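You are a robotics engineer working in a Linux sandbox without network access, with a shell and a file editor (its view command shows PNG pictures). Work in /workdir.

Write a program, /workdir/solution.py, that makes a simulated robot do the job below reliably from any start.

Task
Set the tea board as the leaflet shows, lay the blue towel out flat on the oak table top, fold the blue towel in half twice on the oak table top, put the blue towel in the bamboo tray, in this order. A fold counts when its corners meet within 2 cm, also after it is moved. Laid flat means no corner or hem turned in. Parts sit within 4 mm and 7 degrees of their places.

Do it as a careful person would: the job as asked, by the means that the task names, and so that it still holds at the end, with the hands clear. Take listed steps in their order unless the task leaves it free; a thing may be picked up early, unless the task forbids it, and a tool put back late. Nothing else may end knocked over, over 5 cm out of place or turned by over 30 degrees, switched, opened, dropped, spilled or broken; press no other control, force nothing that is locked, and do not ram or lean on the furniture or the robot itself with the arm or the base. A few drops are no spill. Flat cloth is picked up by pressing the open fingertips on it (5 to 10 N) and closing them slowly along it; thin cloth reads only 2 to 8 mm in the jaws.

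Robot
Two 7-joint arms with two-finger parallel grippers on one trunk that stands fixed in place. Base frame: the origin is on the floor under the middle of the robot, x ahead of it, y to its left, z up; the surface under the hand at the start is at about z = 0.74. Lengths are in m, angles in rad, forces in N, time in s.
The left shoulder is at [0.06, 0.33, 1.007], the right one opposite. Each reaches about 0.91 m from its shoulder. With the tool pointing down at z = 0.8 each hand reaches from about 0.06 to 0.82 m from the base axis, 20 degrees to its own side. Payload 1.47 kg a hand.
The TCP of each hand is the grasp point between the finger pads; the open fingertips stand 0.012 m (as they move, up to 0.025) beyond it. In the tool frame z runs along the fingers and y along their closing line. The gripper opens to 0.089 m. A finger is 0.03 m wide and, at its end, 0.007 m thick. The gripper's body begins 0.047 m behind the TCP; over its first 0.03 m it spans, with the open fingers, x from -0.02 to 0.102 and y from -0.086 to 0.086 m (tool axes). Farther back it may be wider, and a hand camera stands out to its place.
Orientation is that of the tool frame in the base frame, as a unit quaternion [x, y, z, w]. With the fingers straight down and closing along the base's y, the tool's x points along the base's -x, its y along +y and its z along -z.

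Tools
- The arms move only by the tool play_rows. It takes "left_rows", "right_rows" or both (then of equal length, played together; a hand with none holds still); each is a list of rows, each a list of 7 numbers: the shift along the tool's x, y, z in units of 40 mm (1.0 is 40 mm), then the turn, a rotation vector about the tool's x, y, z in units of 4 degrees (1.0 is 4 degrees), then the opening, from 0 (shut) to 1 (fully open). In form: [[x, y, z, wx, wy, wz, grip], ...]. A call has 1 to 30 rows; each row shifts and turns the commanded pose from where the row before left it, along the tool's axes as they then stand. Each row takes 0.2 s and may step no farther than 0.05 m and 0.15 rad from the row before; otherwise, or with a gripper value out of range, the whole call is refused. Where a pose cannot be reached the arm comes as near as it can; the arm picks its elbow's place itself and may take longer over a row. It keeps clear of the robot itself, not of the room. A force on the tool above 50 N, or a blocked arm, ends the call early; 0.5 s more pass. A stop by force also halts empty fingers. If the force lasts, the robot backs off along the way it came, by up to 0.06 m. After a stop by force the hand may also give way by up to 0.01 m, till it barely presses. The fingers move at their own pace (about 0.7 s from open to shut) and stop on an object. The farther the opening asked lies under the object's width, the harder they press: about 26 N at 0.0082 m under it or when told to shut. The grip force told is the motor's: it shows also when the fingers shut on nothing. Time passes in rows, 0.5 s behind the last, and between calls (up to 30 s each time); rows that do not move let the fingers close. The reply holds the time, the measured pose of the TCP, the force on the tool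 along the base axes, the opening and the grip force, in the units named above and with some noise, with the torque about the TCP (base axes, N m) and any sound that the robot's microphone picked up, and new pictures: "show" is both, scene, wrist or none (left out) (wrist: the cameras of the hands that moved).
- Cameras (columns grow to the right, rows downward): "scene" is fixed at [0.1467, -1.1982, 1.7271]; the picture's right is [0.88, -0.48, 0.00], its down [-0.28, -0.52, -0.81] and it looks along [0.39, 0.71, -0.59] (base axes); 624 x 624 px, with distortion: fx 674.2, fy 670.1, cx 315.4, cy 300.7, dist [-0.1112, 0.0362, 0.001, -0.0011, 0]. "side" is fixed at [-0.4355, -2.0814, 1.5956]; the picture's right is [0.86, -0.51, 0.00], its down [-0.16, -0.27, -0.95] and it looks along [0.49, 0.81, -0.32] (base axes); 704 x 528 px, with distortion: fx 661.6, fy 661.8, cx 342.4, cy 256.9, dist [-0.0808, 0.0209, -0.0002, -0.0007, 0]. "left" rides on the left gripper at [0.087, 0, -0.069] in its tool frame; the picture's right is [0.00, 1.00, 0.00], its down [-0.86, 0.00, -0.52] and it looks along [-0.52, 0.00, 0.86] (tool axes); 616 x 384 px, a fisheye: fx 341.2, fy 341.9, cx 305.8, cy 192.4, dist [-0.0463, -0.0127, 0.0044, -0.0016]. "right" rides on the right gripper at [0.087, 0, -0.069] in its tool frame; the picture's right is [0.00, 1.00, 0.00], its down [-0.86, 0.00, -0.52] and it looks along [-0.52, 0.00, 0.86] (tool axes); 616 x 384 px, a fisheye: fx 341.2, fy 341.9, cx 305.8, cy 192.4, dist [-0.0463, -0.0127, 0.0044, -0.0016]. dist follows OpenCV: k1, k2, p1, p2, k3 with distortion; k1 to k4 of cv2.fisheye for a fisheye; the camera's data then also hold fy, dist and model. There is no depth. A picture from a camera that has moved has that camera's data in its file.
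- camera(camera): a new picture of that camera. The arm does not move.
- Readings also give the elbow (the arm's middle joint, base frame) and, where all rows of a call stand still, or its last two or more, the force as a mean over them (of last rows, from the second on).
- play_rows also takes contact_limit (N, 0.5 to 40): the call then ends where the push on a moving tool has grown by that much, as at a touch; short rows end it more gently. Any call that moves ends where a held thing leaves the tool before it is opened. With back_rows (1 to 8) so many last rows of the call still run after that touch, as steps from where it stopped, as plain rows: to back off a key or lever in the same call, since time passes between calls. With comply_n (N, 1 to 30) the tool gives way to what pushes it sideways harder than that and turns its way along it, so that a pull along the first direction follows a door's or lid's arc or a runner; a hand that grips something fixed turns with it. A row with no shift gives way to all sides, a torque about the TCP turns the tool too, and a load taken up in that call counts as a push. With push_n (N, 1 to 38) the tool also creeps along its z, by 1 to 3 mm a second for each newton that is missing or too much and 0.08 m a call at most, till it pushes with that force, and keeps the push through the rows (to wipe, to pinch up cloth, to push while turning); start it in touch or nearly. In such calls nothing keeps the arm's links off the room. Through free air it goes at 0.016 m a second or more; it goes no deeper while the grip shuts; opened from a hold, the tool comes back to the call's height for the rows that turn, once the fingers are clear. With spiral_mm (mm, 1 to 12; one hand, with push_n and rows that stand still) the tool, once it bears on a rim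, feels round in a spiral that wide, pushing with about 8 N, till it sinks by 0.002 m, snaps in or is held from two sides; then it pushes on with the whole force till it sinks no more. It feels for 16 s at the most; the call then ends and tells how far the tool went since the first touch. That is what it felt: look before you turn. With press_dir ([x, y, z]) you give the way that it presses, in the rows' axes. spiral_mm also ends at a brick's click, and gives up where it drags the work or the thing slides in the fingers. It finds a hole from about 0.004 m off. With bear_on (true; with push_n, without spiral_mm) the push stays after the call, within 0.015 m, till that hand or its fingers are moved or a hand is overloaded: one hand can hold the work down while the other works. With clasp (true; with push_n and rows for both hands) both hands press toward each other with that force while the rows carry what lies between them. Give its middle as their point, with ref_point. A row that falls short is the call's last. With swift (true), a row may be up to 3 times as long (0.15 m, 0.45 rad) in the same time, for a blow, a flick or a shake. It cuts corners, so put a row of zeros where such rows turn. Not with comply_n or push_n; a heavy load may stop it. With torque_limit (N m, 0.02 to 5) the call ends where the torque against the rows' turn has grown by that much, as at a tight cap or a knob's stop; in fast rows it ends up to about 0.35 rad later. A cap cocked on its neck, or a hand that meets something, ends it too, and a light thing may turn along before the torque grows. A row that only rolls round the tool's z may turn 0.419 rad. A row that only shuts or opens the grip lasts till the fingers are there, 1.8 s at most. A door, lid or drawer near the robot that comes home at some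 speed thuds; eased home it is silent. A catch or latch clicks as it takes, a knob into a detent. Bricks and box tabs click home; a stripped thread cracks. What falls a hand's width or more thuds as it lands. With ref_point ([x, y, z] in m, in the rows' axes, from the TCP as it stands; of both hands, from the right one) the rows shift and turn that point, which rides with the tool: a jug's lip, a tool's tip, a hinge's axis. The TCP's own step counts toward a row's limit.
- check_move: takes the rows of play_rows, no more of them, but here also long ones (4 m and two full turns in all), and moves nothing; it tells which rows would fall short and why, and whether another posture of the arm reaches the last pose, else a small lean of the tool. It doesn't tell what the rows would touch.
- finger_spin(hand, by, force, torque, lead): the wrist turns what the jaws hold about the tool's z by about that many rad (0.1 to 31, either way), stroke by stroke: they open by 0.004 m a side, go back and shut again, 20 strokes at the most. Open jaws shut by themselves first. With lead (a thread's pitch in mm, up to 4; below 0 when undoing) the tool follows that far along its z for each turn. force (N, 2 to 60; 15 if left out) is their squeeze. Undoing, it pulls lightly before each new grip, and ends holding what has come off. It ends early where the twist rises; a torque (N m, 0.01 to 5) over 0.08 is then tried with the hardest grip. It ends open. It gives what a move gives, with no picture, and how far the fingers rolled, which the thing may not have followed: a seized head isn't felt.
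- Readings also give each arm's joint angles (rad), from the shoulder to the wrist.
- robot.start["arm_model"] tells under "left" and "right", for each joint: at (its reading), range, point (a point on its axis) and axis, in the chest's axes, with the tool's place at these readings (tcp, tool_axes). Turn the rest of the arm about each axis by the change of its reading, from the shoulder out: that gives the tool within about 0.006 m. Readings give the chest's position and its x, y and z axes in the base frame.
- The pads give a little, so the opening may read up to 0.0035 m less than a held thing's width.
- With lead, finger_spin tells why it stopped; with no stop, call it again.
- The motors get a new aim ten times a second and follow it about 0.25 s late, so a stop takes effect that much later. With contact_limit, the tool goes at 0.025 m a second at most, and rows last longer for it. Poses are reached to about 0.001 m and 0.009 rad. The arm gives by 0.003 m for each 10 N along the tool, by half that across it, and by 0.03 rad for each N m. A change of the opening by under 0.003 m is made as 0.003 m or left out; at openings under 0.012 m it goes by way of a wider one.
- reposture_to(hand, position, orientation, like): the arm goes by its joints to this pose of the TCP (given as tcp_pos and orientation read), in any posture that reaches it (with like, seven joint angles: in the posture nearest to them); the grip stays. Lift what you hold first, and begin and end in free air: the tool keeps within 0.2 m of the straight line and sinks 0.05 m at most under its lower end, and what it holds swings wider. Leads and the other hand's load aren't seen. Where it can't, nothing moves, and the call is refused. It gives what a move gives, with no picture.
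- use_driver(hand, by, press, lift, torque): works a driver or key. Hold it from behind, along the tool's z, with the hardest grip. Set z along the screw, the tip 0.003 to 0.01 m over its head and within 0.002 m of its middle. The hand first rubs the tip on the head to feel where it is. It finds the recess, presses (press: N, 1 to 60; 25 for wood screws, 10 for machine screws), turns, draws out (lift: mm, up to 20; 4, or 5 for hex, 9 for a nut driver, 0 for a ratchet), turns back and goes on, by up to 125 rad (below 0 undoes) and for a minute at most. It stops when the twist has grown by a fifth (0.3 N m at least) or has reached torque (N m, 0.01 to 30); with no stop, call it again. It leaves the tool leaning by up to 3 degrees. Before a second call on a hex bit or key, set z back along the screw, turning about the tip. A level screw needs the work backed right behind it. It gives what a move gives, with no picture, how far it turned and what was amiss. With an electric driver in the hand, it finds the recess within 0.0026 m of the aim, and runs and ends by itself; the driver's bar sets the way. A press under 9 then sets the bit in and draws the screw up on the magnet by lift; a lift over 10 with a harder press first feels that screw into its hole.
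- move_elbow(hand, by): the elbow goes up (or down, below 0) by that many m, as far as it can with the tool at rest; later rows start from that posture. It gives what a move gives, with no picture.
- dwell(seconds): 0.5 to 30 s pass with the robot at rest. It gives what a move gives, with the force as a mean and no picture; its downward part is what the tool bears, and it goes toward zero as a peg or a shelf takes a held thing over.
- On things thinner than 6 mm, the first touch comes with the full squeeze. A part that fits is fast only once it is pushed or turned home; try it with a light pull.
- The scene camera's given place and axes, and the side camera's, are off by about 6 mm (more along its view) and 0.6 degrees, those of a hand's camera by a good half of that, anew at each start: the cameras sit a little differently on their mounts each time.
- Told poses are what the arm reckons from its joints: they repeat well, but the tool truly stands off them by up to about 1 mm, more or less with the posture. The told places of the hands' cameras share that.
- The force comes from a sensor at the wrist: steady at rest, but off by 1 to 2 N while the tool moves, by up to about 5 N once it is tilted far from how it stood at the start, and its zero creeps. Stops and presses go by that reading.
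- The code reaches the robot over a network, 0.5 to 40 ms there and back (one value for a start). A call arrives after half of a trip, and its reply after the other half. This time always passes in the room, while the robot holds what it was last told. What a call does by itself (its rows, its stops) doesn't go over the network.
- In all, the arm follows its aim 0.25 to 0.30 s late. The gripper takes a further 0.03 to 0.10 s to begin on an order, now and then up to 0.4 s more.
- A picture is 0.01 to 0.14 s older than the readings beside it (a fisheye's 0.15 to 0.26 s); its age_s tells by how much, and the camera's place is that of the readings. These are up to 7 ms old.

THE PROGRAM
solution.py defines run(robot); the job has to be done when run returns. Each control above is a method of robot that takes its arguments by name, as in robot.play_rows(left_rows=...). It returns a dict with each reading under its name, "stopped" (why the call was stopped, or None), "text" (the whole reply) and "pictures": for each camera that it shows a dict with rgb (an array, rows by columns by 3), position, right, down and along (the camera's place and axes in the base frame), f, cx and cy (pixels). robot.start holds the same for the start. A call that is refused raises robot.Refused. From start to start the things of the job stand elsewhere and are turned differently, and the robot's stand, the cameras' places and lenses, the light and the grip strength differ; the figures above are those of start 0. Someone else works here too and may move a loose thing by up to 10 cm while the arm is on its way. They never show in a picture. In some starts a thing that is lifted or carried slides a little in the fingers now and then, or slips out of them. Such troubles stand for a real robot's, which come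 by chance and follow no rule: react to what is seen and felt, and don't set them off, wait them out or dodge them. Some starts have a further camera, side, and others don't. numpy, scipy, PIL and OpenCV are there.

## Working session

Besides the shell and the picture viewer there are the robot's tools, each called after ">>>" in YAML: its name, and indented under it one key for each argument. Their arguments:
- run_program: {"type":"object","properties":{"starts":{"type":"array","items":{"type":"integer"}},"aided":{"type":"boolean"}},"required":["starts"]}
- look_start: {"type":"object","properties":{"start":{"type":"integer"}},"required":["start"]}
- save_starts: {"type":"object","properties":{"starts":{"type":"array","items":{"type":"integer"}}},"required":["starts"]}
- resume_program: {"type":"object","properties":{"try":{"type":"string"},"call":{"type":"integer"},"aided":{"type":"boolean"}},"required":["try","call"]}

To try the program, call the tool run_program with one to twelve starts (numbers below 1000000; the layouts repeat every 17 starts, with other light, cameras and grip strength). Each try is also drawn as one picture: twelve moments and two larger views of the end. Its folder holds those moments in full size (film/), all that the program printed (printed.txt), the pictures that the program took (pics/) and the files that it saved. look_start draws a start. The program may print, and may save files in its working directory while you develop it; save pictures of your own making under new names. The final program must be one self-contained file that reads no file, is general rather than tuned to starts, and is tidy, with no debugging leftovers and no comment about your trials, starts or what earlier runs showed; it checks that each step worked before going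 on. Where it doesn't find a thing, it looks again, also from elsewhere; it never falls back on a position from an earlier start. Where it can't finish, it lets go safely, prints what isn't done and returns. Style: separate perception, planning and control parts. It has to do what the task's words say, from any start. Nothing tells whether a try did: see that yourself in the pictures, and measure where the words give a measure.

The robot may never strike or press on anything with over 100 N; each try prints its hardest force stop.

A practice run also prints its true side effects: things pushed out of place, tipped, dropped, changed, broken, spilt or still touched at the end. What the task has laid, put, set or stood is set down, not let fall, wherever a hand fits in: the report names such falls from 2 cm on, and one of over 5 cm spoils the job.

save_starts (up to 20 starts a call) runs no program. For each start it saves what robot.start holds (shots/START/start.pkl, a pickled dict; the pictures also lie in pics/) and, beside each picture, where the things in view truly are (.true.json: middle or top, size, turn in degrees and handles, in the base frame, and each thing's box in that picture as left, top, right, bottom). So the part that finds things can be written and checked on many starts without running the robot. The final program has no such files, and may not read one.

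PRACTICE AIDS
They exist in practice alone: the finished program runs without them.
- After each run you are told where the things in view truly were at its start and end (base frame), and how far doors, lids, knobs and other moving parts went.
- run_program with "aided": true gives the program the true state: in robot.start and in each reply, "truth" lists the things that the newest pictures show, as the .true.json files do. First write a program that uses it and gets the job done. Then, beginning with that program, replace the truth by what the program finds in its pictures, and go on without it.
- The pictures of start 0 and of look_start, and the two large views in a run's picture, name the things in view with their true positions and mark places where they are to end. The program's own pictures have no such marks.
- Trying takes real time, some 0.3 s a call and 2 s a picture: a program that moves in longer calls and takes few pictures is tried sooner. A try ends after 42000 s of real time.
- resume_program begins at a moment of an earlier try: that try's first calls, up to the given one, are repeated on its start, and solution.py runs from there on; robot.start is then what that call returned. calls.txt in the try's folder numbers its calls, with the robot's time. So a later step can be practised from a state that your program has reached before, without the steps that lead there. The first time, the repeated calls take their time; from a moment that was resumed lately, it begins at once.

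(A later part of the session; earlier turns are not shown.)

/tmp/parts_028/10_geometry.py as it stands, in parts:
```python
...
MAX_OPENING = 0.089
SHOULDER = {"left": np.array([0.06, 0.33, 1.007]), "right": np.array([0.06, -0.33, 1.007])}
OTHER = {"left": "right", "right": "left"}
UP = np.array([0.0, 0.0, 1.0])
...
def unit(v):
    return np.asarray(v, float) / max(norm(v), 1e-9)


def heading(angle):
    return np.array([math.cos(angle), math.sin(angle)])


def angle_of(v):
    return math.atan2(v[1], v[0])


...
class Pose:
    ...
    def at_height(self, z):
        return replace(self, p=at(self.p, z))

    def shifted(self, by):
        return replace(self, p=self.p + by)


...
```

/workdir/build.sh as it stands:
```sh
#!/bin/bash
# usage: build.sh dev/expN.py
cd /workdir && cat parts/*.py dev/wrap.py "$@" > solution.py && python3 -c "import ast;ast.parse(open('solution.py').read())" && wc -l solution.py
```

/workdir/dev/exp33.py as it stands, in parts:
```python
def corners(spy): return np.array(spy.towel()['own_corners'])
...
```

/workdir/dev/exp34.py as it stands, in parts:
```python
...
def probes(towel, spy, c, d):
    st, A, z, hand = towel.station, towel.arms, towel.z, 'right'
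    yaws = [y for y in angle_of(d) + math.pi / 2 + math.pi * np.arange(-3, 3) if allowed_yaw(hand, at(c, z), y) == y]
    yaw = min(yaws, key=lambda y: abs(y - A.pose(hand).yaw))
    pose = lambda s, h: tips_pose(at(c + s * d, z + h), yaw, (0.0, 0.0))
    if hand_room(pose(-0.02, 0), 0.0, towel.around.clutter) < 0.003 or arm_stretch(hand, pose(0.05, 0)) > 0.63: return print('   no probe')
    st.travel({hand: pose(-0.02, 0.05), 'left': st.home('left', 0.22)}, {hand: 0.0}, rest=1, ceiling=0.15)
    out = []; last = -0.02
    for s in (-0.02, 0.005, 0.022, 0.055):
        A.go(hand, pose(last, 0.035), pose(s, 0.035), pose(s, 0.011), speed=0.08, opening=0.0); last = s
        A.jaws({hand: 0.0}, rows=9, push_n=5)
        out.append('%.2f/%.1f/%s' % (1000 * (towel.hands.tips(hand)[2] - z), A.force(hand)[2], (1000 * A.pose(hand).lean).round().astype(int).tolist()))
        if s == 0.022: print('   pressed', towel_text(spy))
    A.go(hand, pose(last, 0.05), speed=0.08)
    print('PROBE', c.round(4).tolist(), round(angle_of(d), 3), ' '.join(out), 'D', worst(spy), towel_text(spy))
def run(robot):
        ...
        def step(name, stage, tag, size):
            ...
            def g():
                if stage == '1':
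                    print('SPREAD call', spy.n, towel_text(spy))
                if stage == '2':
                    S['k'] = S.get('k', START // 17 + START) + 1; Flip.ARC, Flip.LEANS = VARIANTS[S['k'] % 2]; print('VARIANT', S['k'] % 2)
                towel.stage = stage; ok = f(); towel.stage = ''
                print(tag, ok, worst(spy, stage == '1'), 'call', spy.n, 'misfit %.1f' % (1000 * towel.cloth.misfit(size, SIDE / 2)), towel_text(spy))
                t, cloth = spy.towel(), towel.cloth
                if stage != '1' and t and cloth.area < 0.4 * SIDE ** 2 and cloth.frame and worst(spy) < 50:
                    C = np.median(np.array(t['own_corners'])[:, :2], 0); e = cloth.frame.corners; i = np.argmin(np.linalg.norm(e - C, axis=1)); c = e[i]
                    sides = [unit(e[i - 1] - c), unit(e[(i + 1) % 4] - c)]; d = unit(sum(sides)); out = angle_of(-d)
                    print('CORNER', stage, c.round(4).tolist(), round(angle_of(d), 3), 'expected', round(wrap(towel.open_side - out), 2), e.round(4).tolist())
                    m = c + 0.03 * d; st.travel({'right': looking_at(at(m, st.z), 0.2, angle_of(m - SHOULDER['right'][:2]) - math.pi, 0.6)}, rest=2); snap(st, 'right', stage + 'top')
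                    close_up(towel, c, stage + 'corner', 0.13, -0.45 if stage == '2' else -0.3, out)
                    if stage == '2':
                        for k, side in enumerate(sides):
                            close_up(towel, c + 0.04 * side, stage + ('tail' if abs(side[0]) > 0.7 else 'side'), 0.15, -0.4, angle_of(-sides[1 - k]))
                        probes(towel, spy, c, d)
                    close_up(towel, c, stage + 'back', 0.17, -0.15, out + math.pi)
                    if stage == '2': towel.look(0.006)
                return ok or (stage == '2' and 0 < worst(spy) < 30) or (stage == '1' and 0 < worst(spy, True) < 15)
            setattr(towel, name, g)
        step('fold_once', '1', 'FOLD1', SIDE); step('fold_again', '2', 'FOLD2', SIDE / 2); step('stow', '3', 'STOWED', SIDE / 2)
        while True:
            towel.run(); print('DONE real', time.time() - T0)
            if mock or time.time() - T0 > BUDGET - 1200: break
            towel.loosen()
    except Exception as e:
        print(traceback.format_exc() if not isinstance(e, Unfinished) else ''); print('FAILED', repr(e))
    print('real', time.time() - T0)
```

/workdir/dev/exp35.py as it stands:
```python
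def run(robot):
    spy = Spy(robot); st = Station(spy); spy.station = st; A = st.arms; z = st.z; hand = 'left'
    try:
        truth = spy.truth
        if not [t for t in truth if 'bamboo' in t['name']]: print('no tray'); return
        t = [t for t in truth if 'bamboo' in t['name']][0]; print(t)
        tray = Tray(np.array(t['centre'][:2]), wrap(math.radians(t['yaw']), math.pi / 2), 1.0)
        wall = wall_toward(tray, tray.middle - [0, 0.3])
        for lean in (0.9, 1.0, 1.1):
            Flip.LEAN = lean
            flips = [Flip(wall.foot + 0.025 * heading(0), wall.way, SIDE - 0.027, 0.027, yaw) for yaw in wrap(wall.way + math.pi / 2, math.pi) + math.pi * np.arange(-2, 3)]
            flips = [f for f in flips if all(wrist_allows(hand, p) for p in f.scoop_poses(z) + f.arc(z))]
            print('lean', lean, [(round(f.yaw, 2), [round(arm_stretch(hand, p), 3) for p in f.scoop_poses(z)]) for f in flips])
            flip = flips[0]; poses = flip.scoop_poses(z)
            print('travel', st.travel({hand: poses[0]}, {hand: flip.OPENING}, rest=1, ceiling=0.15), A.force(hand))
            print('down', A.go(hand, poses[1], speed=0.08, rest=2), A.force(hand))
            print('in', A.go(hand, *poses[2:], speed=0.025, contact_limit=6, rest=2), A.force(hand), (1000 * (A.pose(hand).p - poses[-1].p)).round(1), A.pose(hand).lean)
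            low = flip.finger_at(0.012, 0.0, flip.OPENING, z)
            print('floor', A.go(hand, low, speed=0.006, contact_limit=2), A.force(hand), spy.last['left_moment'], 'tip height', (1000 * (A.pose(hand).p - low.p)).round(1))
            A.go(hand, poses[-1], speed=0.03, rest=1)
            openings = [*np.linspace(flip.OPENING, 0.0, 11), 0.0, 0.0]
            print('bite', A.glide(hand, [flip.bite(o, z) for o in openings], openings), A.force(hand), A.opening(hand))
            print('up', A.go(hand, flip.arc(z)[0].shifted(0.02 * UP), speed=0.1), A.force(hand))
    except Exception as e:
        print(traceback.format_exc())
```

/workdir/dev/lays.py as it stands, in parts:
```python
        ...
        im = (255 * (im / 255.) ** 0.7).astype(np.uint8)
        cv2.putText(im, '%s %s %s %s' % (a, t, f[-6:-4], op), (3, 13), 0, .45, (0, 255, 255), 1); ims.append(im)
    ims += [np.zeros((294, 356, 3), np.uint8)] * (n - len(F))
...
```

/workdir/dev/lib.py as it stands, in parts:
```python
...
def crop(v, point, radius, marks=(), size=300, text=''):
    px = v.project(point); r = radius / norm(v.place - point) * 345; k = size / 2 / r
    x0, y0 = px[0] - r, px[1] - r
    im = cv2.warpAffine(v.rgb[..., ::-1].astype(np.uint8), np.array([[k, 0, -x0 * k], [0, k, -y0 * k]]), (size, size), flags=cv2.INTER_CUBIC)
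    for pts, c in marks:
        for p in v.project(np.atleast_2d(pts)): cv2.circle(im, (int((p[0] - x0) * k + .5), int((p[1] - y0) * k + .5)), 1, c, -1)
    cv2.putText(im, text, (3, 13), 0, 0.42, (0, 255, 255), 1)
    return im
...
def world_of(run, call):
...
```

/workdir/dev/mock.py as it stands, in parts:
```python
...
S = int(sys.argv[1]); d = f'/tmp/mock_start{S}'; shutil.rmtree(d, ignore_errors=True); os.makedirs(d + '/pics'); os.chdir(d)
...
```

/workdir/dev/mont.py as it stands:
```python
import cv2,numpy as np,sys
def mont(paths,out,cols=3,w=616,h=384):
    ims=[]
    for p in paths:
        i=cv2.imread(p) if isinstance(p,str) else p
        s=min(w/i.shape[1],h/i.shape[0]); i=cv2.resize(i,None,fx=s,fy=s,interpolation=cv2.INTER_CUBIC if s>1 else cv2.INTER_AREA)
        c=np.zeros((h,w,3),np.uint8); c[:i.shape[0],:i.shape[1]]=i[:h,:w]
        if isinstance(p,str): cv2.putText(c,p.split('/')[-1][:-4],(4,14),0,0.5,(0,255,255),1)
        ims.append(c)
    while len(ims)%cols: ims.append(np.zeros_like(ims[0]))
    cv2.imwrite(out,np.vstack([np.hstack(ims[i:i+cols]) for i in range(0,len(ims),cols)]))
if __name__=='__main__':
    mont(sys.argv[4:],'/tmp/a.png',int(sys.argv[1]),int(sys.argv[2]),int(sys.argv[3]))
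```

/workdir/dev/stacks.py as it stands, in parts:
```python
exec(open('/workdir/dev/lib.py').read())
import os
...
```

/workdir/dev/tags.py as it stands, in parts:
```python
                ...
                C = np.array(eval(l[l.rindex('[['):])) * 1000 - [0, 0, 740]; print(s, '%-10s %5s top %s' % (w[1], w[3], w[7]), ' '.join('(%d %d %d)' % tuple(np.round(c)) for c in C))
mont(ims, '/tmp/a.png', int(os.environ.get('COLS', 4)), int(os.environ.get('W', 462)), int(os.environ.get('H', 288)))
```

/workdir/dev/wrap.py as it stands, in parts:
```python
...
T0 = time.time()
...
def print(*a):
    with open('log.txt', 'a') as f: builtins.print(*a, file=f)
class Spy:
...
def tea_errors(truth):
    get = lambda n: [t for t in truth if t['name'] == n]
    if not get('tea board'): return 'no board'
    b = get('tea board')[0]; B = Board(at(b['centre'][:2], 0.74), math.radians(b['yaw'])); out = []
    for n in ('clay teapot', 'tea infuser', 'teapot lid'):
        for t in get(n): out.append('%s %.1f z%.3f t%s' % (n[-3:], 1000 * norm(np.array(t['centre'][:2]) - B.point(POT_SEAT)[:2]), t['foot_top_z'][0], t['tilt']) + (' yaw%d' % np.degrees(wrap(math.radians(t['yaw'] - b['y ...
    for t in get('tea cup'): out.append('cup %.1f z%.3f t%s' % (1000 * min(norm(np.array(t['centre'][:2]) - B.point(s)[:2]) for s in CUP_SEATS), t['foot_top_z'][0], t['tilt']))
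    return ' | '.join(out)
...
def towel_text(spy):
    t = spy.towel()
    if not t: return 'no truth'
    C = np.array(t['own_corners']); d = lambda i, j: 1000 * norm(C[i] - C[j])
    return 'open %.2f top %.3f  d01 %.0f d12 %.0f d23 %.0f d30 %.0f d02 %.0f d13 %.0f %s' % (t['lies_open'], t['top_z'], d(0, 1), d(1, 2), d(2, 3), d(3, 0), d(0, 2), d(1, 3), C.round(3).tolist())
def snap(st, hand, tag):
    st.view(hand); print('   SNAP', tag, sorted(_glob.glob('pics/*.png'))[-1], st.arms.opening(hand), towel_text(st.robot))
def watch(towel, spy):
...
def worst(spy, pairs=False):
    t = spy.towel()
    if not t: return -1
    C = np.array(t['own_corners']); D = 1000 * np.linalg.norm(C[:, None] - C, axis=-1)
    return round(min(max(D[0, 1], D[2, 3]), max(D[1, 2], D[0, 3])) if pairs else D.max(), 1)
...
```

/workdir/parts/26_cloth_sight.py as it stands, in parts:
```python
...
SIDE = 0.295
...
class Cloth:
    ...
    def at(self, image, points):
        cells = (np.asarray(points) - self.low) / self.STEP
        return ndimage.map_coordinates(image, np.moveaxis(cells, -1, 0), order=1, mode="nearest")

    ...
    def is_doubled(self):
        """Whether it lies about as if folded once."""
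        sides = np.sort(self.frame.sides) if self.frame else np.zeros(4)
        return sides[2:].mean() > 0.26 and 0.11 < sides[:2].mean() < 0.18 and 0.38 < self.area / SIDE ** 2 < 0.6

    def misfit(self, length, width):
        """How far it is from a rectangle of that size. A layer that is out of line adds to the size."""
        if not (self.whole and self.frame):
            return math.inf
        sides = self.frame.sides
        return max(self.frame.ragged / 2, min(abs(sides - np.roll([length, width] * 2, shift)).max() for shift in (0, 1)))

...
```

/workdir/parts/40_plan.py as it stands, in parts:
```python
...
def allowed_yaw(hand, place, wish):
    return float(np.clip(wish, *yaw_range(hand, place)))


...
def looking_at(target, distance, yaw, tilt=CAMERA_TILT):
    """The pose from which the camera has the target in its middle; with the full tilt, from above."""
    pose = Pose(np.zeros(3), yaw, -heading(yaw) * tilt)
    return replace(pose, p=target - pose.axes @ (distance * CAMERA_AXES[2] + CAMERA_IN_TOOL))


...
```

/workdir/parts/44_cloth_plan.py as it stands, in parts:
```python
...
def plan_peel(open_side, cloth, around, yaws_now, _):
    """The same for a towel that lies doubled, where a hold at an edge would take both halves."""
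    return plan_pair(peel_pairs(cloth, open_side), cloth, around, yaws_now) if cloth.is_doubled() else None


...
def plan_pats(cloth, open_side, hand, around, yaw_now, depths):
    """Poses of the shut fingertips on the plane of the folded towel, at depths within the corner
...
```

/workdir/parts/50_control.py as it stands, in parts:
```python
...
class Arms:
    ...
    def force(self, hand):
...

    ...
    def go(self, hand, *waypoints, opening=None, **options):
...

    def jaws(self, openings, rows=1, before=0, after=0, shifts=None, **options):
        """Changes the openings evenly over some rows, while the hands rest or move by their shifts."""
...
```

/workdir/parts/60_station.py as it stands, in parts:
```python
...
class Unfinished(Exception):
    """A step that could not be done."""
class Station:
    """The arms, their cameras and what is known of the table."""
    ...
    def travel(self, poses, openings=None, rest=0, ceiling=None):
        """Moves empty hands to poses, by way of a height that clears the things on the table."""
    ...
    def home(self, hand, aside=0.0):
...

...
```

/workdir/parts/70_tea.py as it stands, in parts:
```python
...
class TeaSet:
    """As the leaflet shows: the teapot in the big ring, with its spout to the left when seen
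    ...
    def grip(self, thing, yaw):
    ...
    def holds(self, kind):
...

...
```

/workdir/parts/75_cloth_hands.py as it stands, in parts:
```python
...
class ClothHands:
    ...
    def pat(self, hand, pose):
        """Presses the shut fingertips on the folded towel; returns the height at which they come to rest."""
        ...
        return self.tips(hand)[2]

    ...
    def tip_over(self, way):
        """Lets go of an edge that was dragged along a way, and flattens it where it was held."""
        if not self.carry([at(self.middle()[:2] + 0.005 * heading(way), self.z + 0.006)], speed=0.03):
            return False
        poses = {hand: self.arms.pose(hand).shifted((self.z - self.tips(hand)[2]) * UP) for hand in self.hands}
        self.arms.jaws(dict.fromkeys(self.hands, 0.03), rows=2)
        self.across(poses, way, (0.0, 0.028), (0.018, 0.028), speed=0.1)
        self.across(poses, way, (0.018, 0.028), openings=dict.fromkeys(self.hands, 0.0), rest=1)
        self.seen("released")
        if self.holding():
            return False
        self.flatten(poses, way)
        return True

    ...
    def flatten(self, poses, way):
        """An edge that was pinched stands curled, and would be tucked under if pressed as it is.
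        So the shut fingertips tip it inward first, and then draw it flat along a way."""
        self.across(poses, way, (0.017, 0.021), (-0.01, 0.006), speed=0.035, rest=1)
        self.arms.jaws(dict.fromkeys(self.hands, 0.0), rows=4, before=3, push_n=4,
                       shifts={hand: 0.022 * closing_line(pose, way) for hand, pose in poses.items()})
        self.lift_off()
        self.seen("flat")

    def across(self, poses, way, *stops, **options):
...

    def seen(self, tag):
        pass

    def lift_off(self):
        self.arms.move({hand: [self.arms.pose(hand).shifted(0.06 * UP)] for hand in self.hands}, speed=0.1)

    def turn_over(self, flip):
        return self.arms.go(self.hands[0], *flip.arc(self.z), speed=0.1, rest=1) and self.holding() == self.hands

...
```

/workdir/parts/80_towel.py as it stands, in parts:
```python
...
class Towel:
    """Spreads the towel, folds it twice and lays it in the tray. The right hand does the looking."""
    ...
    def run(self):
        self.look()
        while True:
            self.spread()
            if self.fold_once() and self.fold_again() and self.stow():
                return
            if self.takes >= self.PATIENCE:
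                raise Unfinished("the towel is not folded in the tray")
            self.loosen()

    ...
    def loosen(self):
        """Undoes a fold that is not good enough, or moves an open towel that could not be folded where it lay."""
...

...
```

```bash
cd /workdir; python3 - <<'EOF'
import re
def sub(path, old, new, count=1):
    s = open(path).read()
    assert s.count(old) >= 1, (path, old)
    open(path, 'w').write(s.replace(old, new, count))
for p in ('parts/70_tea.py', 'parts/80_towel.py'):
    s = open(p).read(); s = re.sub(r'\n +print\("  .*', '', s); open(p, 'w').write(s)
H = 'parts/75_cloth_hands.py'
s = open(H).read()
s = s.replace('        self.seen("released")\n', '').replace('        self.seen("flat")\n', '').replace('    def seen(self, tag):\n        pass\n\n', '')
open(H, 'w').write(s)
open('parts/60_station.py', 'a').write('''
    def withdraw(self):
        """Sets down whatever a hand may still hold, and takes both hands clear."""
        for hand in SHOULDER:
            opening = self.arms.opening(hand)
            if opening > self.arms.grip[hand] * MAX_OPENING + 0.001:
                self.arms.go(hand, self.arms.pose(hand).at_height(self.z + 0.03), speed=0.025, contact_limit=3)
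                self.arms.jaws({hand: opening + 0.02})
        self.travel({hand: self.home(hand) for hand in SHOULDER})
''')
open('parts/90_run.py', 'w').write('''

def run(robot):
    station = Station(robot)
    tea = TeaSet(station)
    undone = ["setting the tea board", "laying the towel flat, folding it twice and putting it in the tray"]
    try:
        tea.run()
        undone.pop(0)
        Towel(station, tea).run()
        print("The tea board is set, and the folded towel lies in the tray.")
    except Unfinished as reason:
        print(f"Stopped, since {reason}. Not done: {'; '.join(undone)}.")
    finally:
        station.withdraw()
''')
EOF
grep -n "print(" parts/*.py
cat > dev/exp36.py <<'EOF'
BUDGET = 5300
def run(robot):
    spy = Spy(robot); st = Station(spy); spy.station = st
    tea = TeaSet(st); mock = 'mock' in os.getcwd()
    try:
        if mock: MOCK_TEA(tea)
        else: tea.run()
        print('RESULT', tea_errors(spy.truth), 'real', time.time() - T0)
        spy.cloth = True
        towel = Towel(st, tea); H = towel.hands; S = {'n': 0}
        watch(towel, spy)
        look, lay_anew = towel.look, towel.lay_anew
        def limited(*a):
            if time.time() - T0 > BUDGET + 900 * (towel.stage in ('1', '2', '3')): raise Unfinished('time')
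            return look(*a)
        towel.look = limited
        def anew(*planners):
            S['n'] += 1
            def named(p):
                def g(*a):
                    r = p(*a)
                    if r: print('LAY', S['n'], getattr(p, 'func', p).__name__, 'OVER' if getattr(p, 'keywords', {}).get('turn_over') else '')
                    return r
                return g
            return lay_anew(*map(named, planners))
        towel.lay_anew = anew
        def after(name, tag):
            f = getattr(H, name)
            def g(*a, **kw):
                r = f(*a, **kw)
                if towel.stage in ('1', '2', '3'): [snap(st, h, towel.stage + tag) for h in H.hands]
                return r
            setattr(H, name, g)
        towel.stage = ''
        for name in ('pinch', 'hang', 'scoop', 'turn_over', 'nip'): after(name, name)
        def corners_meet(depth):
            hand, A, cloth = towel.folder, towel.arms, towel.cloth
            depths = (0.055, 0.024, 0.013, 0.010, 0.007)
            c = max(cloth.frame.corners, key=lambda c: c @ heading(towel.open_side)); d = unit(cloth.frame.corners.mean(0) - c)
            print('CORNER', towel.stage, c.round(4).tolist(), round(angle_of(d), 3), 'D', worst(spy), cloth.frame.corners.round(4).tolist(), towel_text(spy))
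            poses = plan_pats(cloth, towel.open_side, hand, towel.around, A.pose(hand).yaw, depths)
            if not (poses and st.travel({hand: poses[0].shifted(0.05 * UP), OTHER[hand]: st.home(OTHER[hand], H.ASIDE)}, {hand: 0.0}, rest=1, ceiling=0.15)):
                print('   no probe', bool(poses)); return True
            out = []
            for s, pose in zip(depths, poses):
                out.append('%.2f/%.1f' % (1000 * (H.pat(hand, pose) - st.z), A.force(hand)[2]))
                if s in (0.024, 0.010): print('   pressed', s, towel_text(spy))
            H.lift_off()
            m = c + 0.03 * d; st.travel({hand: looking_at(at(m, st.z), 0.2, allowed_yaw(hand, at(m, st.z), A.pose(hand).yaw), 0.6)}, rest=2); snap(st, hand, towel.stage + 'top')
            print('PROBE', towel.stage, c.round(4).tolist(), round(angle_of(d), 3), ' '.join(out), 'D', worst(spy), towel_text(spy))
            return True
        towel.corners_meet = corners_meet
        def step(name, stage, tag, size):
            f = getattr(towel, name)
            def g():
                if stage == '1':
                    print('SPREAD call', spy.n, towel_text(spy))
                towel.stage = stage; ok = f()
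                if not ok and stage != '1' and towel.cloth.misfit(SIDE / 2, SIDE / 2) < 0.025 and 0 < worst(spy) < 45: corners_meet(0)
                towel.stage = ''
                print(tag, ok, worst(spy, stage == '1'), 'call', spy.n, 'misfit %.1f' % (1000 * towel.cloth.misfit(size, SIDE / 2)), towel_text(spy))
                return ok or (stage == '2' and 0 < worst(spy) < 30)
            setattr(towel, name, g)
        step('fold_once', '1', 'FOLD1', SIDE); step('fold_again', '2', 'FOLD2', SIDE / 2); step('stow', '3', 'STOWED', SIDE / 2)
        while True:
            towel.run(); print('DONE real', time.time() - T0)
            if mock or time.time() - T0 > BUDGET - 1200: break
            towel.look(0.01); towel.loosen()
    except Exception as e:
        print(traceback.format_exc() if not isinstance(e, Unfinished) else ''); print('FAILED', repr(e))
    st.withdraw()
    print('real', time.time() - T0)
EOF
./build.sh dev/exp36.py; for s in 0 2 4 1 5 13; do STAGE=3 python3 dev/mock.py $s 2>&1 | tail -14 | cut -c1-150; done
```

```text
parts/90_run.py:11:        print("The tea board is set, and the folded towel lies in the tray.")
parts/90_run.py:13:        print(f"Stopped, since {reason}. Not done: {'; '.join(undone)}.")
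2710 solution.py
    still_there True
    nip True {'left': 0.0035} call 53
   SNAP 3nip pics/015_left.png 0.0035
    draw True
LOOK call 59 t 108 real 3 area 0.24 whole 1 open 0 flat 0 sides [143 144 142 142] gaps [2 1 1 1] rag 1 |
CORNER 3 [0.407, 0.1865] 0.781 D 0.0 [[0.4082, 0.3296], [0.407, 0.1865], [0.5505, 0.1865], [0.5503, 0.3288]]
   pressed 0.024
   pressed 0.01
   SNAP 3top pics/017_left.png 0.0035
PROBE 3 [0.407, 0.1865] 0.781 16.00/0.0 16.00/0.0 16.00/0.0 16.00/0.0 16.00/0.0 D 0.0
STOWED True 0.0 call 73 misfit 5.3
DONE real 2.581418752670288
real 2.5881195068359375

    still_there True
    nip True {'left': 0.0035} call 53
   SNAP 3nip pics/015_left.png 0.0035
    draw True
LOOK call 59 t 108 real 2 area 0.24 whole 1 open 0 flat 0 sides [143 143 143 142] gaps [1 1 1 1] rag 1 |
CORNER 3 [0.258, 0.2365] 0.785 D 0.0 [[0.258, 0.379], [0.258, 0.2365], [0.4005, 0.2365], [0.4005, 0.379]]
   pressed 0.024
   pressed 0.01
   SNAP 3top pics/017_left.png 0.0035
PROBE 3 [0.258, 0.2365] 0.785 16.00/0.0 16.00/0.0 16.00/0.0 16.00/0.0 16.00/0.0 D 0.0
STOWED True 0.0 call 73 misfit 5.0
DONE real 2.5486345291137695
real 2.554697036743164

    still_there True
    nip True {'left': 0.0035} call 51
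   SNAP 3nip pics/014_left.png 0.0035
    draw True
LOOK call 57 t 107 real 3 area 0.24 whole 1 open 0 flat 0 sides [143 144 143 142] gaps [1 1 1 3] rag 2 |
CORNER 3 [0.3061, 0.2864] 0.774 D 0.0 [[0.3083, 0.4291], [0.3061, 0.2864], [0.4504, 0.2856], [0.4505, 0.4289]]
   pressed 0.024
   pressed 0.01
   SNAP 3top pics/016_left.png 0.0035
PROBE 3 [0.3061, 0.2864] 0.774 16.00/0.0 16.00/0.0 16.00/0.0 16.00/0.0 16.00/0.0 D 0.0
STOWED True 0.0 call 71 misfit 5.2
DONE real 3.2944533824920654
real 3.303612470626831

    still_there True
    nip True {'left': 0.0035} call 53
   SNAP 3nip pics/015_left.png 0.0035
    draw True
LOOK call 59 t 109 real 4 area 0.24 whole 1 open 0 flat 0 sides [143 144 143 144] gaps [2 1 1 1] rag 1 |
CORNER 3 [0.3566, 0.2365] 0.781 D 0.0 [[0.3565, 0.379], [0.3566, 0.2365], [0.5005, 0.2365], [0.5005, 0.379]]
   pressed 0.024
   pressed 0.01
   SNAP 3top pics/017_left.png 0.0035
PROBE 3 [0.3566, 0.2365] 0.781 16.00/0.0 16.00/0.0 16.00/0.0 16.00/0.0 16.00/0.0 D 0.0
STOWED True 0.0 call 73 misfit 5.0
DONE real 3.6194608211517334
real 3.6305556297302246

    still_there True
    nip True {'left': 0.0035} call 51
   SNAP 3nip pics/014_left.png 0.0035
    draw True
LOOK call 57 t 108 real 3 area 0.24 whole 1 open 0 flat 0 sides [143 142 142 144] gaps [3 1 1 1] rag 2 |
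CORNER 3 [0.2583, 0.335] 0.791 D 0.0 [[0.256, 0.4776], [0.2583, 0.335], [0.4005, 0.335], [0.4005, 0.4775]]
   pressed 0.024
   pressed 0.01
   SNAP 3top pics/016_left.png 0.0035
PROBE 3 [0.2583, 0.335] 0.791 16.00/0.0 16.00/0.0 16.00/0.0 16.00/0.0 16.00/0.0 D 0.0
STOWED True 0.0 call 71 misfit 5.3
DONE real 3.4755969047546387
real 3.4843029975891113

    still_there True
    nip True {'left': 0.0035} call 53
   SNAP 3nip pics/015_left.png 0.0035
    draw True
LOOK call 59 t 108 real 3 area 0.24 whole 1 open 0 flat 0 sides [143 142 143 144] gaps [1 1 1 3] rag 2 |
CORNER 3 [0.4065, 0.2365] 0.783 D 0.0 [[0.4065, 0.379], [0.4065, 0.2365], [0.5487, 0.2365], [0.5505, 0.379]]
   pressed 0.024
   pressed 0.01
   SNAP 3top pics/017_left.png 0.0035
PROBE 3 [0.4065, 0.2365] 0.783 16.00/0.0 16.00/0.0 16.00/0.0 16.00/0.0 16.00/0.0 D 0.0
STOWED True 0.0 call 73 misfit 5.2
DONE real 3.494828462600708
real 3.5051677227020264
```

```bash
cd /workdir; cat dev/lib.py | head -70; for s in 3 7; do python3 dev/mock.py $s 2>&1 | grep -E "^LAY|FOLD|STOW|Error|Trace" | cut -c1-100; done
```

```text
import glob, json, pickle, sys
for f in sorted(glob.glob('/workdir/parts/*.py')): exec(compile(open(f).read(), f, 'exec'))
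def pic_of(path):
    d = json.load(open(path + '.json')); d['rgb'] = cv2.imread(path + '.png')[..., ::-1].copy(); return d
def truth_of(s):
    out = {}
    for f in glob.glob(f'/workdir/shots/{s}/pics/*.true.json'):
        for t in json.load(open(f))['things']:
            l = out.setdefault(t['name'], [])
            if not any(o.get('centre') == t.get('centre') for o in l): l.append(t)
    return out
sys.path.insert(0, '/workdir/dev')
from mont import mont
NAMES = {'clay teapot': POT, 'tea infuser': INFUSER, 'teapot lid': LID, 'tea cup': CUP}
def load(path, mount=None):
    if path.endswith('.png'): path = path[:-4]
    m = json.load(open(path + '.meta'))
    pic = pic_of(path)
    if m.get('tcp'): pose = Pose.from_axes(m['tcp'], Rotation.from_quat(m['quat']).as_matrix(), 0)
    else:
        R = Rotation.from_matrix(np.array([pic[k] for k in ('right', 'down', 'along')]).T @ CAMERA_AXES).as_matrix()
        pose = Pose.from_axes(np.array(pic['position']) - R @ CAMERA_IN_TOOL, R, 0)
    v = View(pic, pose, m['opening'], np.array(m['mount'] if mount is None else mount)); v.meta = m; v.path = path
    return v
def metas(run):
    for f in sorted(glob.glob(f'/workdir/runs/{run}/pics/*.meta')):
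        yield f[:-5], json.load(open(f))
def crop(v, point, radius, marks=(), size=300, text=''):
    px = v.project(point); r = radius / norm(v.place - point) * 345; k = size / 2 / r
    x0, y0 = px[0] - r, px[1] - r
    im = cv2.warpAffine(v.rgb[..., ::-1].astype(np.uint8), np.array([[k, 0, -x0 * k], [0, k, -y0 * k]]), (size, size), flags=cv2.INTER_CUBIC)
    for pts, c in marks:
        for p in v.project(np.atleast_2d(pts)): cv2.circle(im, (int((p[0] - x0) * k + .5), int((p[1] - y0) * k + .5)), 1, c, -1)
    cv2.putText(im, text, (3, 13), 0, 0.42, (0, 255, 255), 1)
    return im
def true_things(m, name):
    return [t for t in m['truth'] if t['name'] == name]
def true_foot(t): return np.array(t['centre'][:2] + [t['foot_top_z'][0]])
def world_of(run, call):
    d = pickle.load(open(f'/workdir/runs/{run}/state/{call}.pkl', 'rb'))
    tm = TableMap(); tm.top, tm.seen, tm.oak, tm.other = d['top'], d['seen'], d['oak'], d['other']
    board = Board(*d['board']); K = {k.name: k for k in (POT, INFUSER, LID, CUP)}
    things = [Thing(K[n], f, 1.0, s) for n, f, s in d['placed']]; tray = Tray(*d['tray'])
    clutter = np.vstack([body_points(t) for t in things] + [board_points(board), tm.backdrop(.74)])
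    f = [f for f, m in metas(run) if m['call'] == call][0]
    return Surroundings(tm, board, tray, clutter, .74, []), tray, board, Cloth(load(f), .74, d['place']), d
LAY 1 plan_one_hand_spread
LAY 2 plan_two_hand_spread
LAY 3 plan_two_hand_spread
FOLD1 True 0.0 call 68 misfit 4.0
FOLD2 True 0.0 call 95 misfit 3.2
STOWED True 0.0 call 120 misfit 5.0
LAY 1 plan_one_hand_spread
LAY 2 plan_two_hand_spread
LAY 3 plan_two_hand_spread
FOLD1 True 0.0 call 69 misfit 4.0
FOLD2 True 0.0 call 96 misfit 3.6
STOWED True 0.0 call 121 misfit 5.2
```

```bash
cd /workdir; cat > /tmp/peel.py <<'EOF'
import sys; sys.path.insert(0,'/workdir/dev')
exec(open('/workdir/dev/lib.py').read())
import re, os, time
ims=[]
for f in sorted(glob.glob('/workdir/runs/045_start*/log.txt')):
    run=f.split('/')[-2]; k=0
    for l in open(f):
        m=re.match(r'LOOK call (\d+) .* area (\S+) .*sides', l)
        if m and 0.38<float(m.group(2))<0.6 and k<2:
            try: around,tray,board,cloth,d=world_of(run,int(m.group(1)))
            except Exception as e: continue
            if not cloth.is_doubled(): continue
            k+=1; t=time.time()
            plan=plan_peel(d['open_side'],cloth,around,d['yaw'],0)
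            C=np.array(json.loads(l[l.index('[['):]))
            marks=[(C,(0,0,255))]
            if plan:
                for h in plan[0].holds.values(): marks.append((at(h.point+np.linspace(-.5,.5,12)[:,None]*h.opening*heading(h.way),.742),(0,255,0)))
            im=crop(cloth.view,at(cloth.middle,.74),0.2,marks,240,'%s %s %s'%(run[-4:],m.group(1),bool(plan)))
            for p in C: 
                pass
            ims.append(im); print(run,m.group(1),bool(plan),round(time.time()-t,1))
while len(ims)%5: ims.append(ims[0]*0)
cv2.imwrite('/tmp/a.png',np.vstack([np.hstack(ims[i:i+5]) for i in range(0,len(ims),5)]))
EOF
python3 /tmp/peel.py | tr '\n' ';'
```

```text
045_start2040 208 True 0.2;045_start2040 318 True 0.2;045_start2076 244 True 0.2;045_start2076 391 True 0.2;045_start2094 176 True 0.2;045_start2094 252 True 0.3;045_start2112 206 True 0.2;045_start2112 218 True 0.2;045_start2130 193 True 0.2;045_start2130 386 True 0.2;045_start2148 271 True 0.1;045_start2148 283 True 0.1;045_start2166 213 True 0.2;045_start2166 225 True 0.2;045_start2202 210 True 0.2;045_start2202 351 True 0.2;
```

View /tmp/a.png

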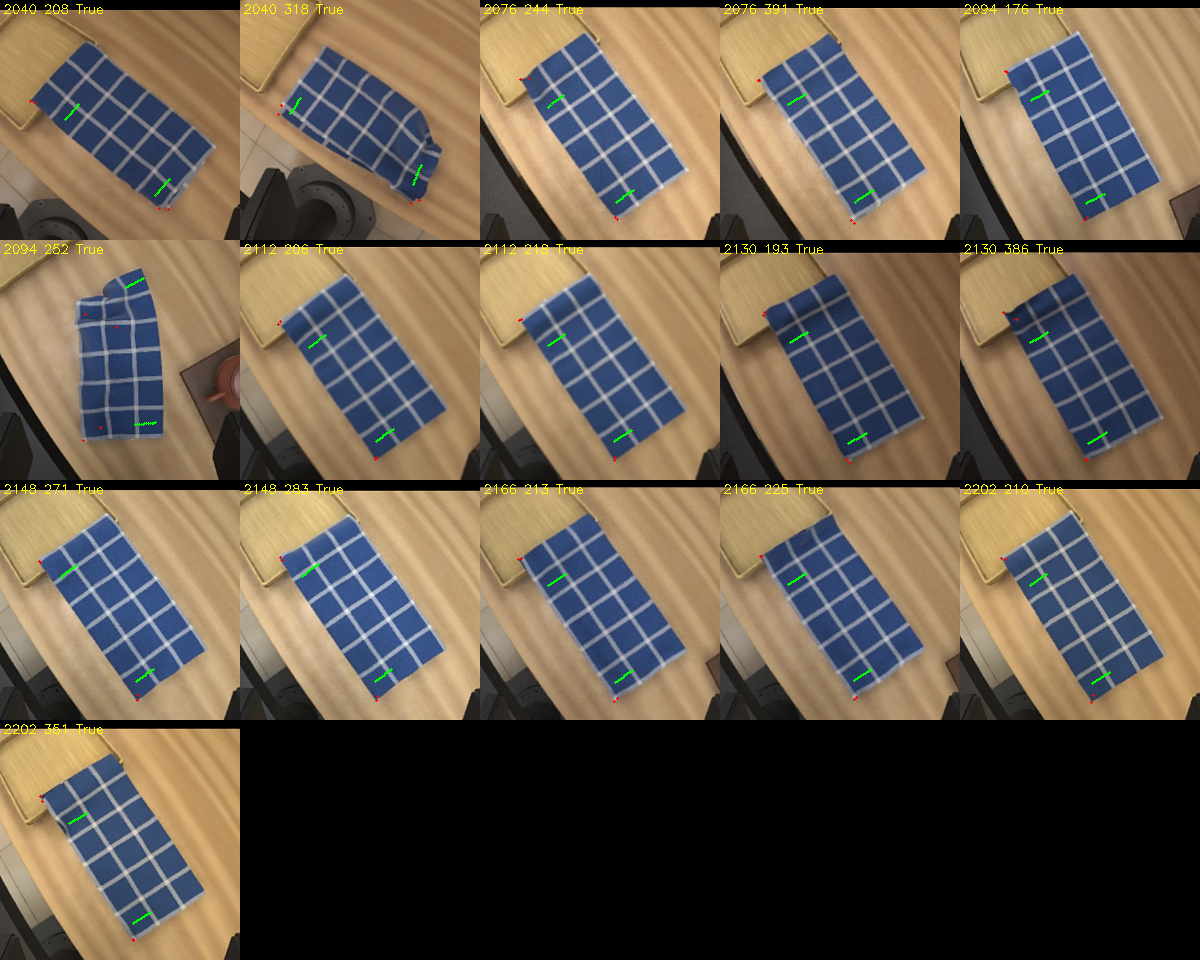

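```bash
cd /workdir
cp -r parts old/parts_047; ./build.sh dev/exp36.py
```

```text
2710 solution.py
```

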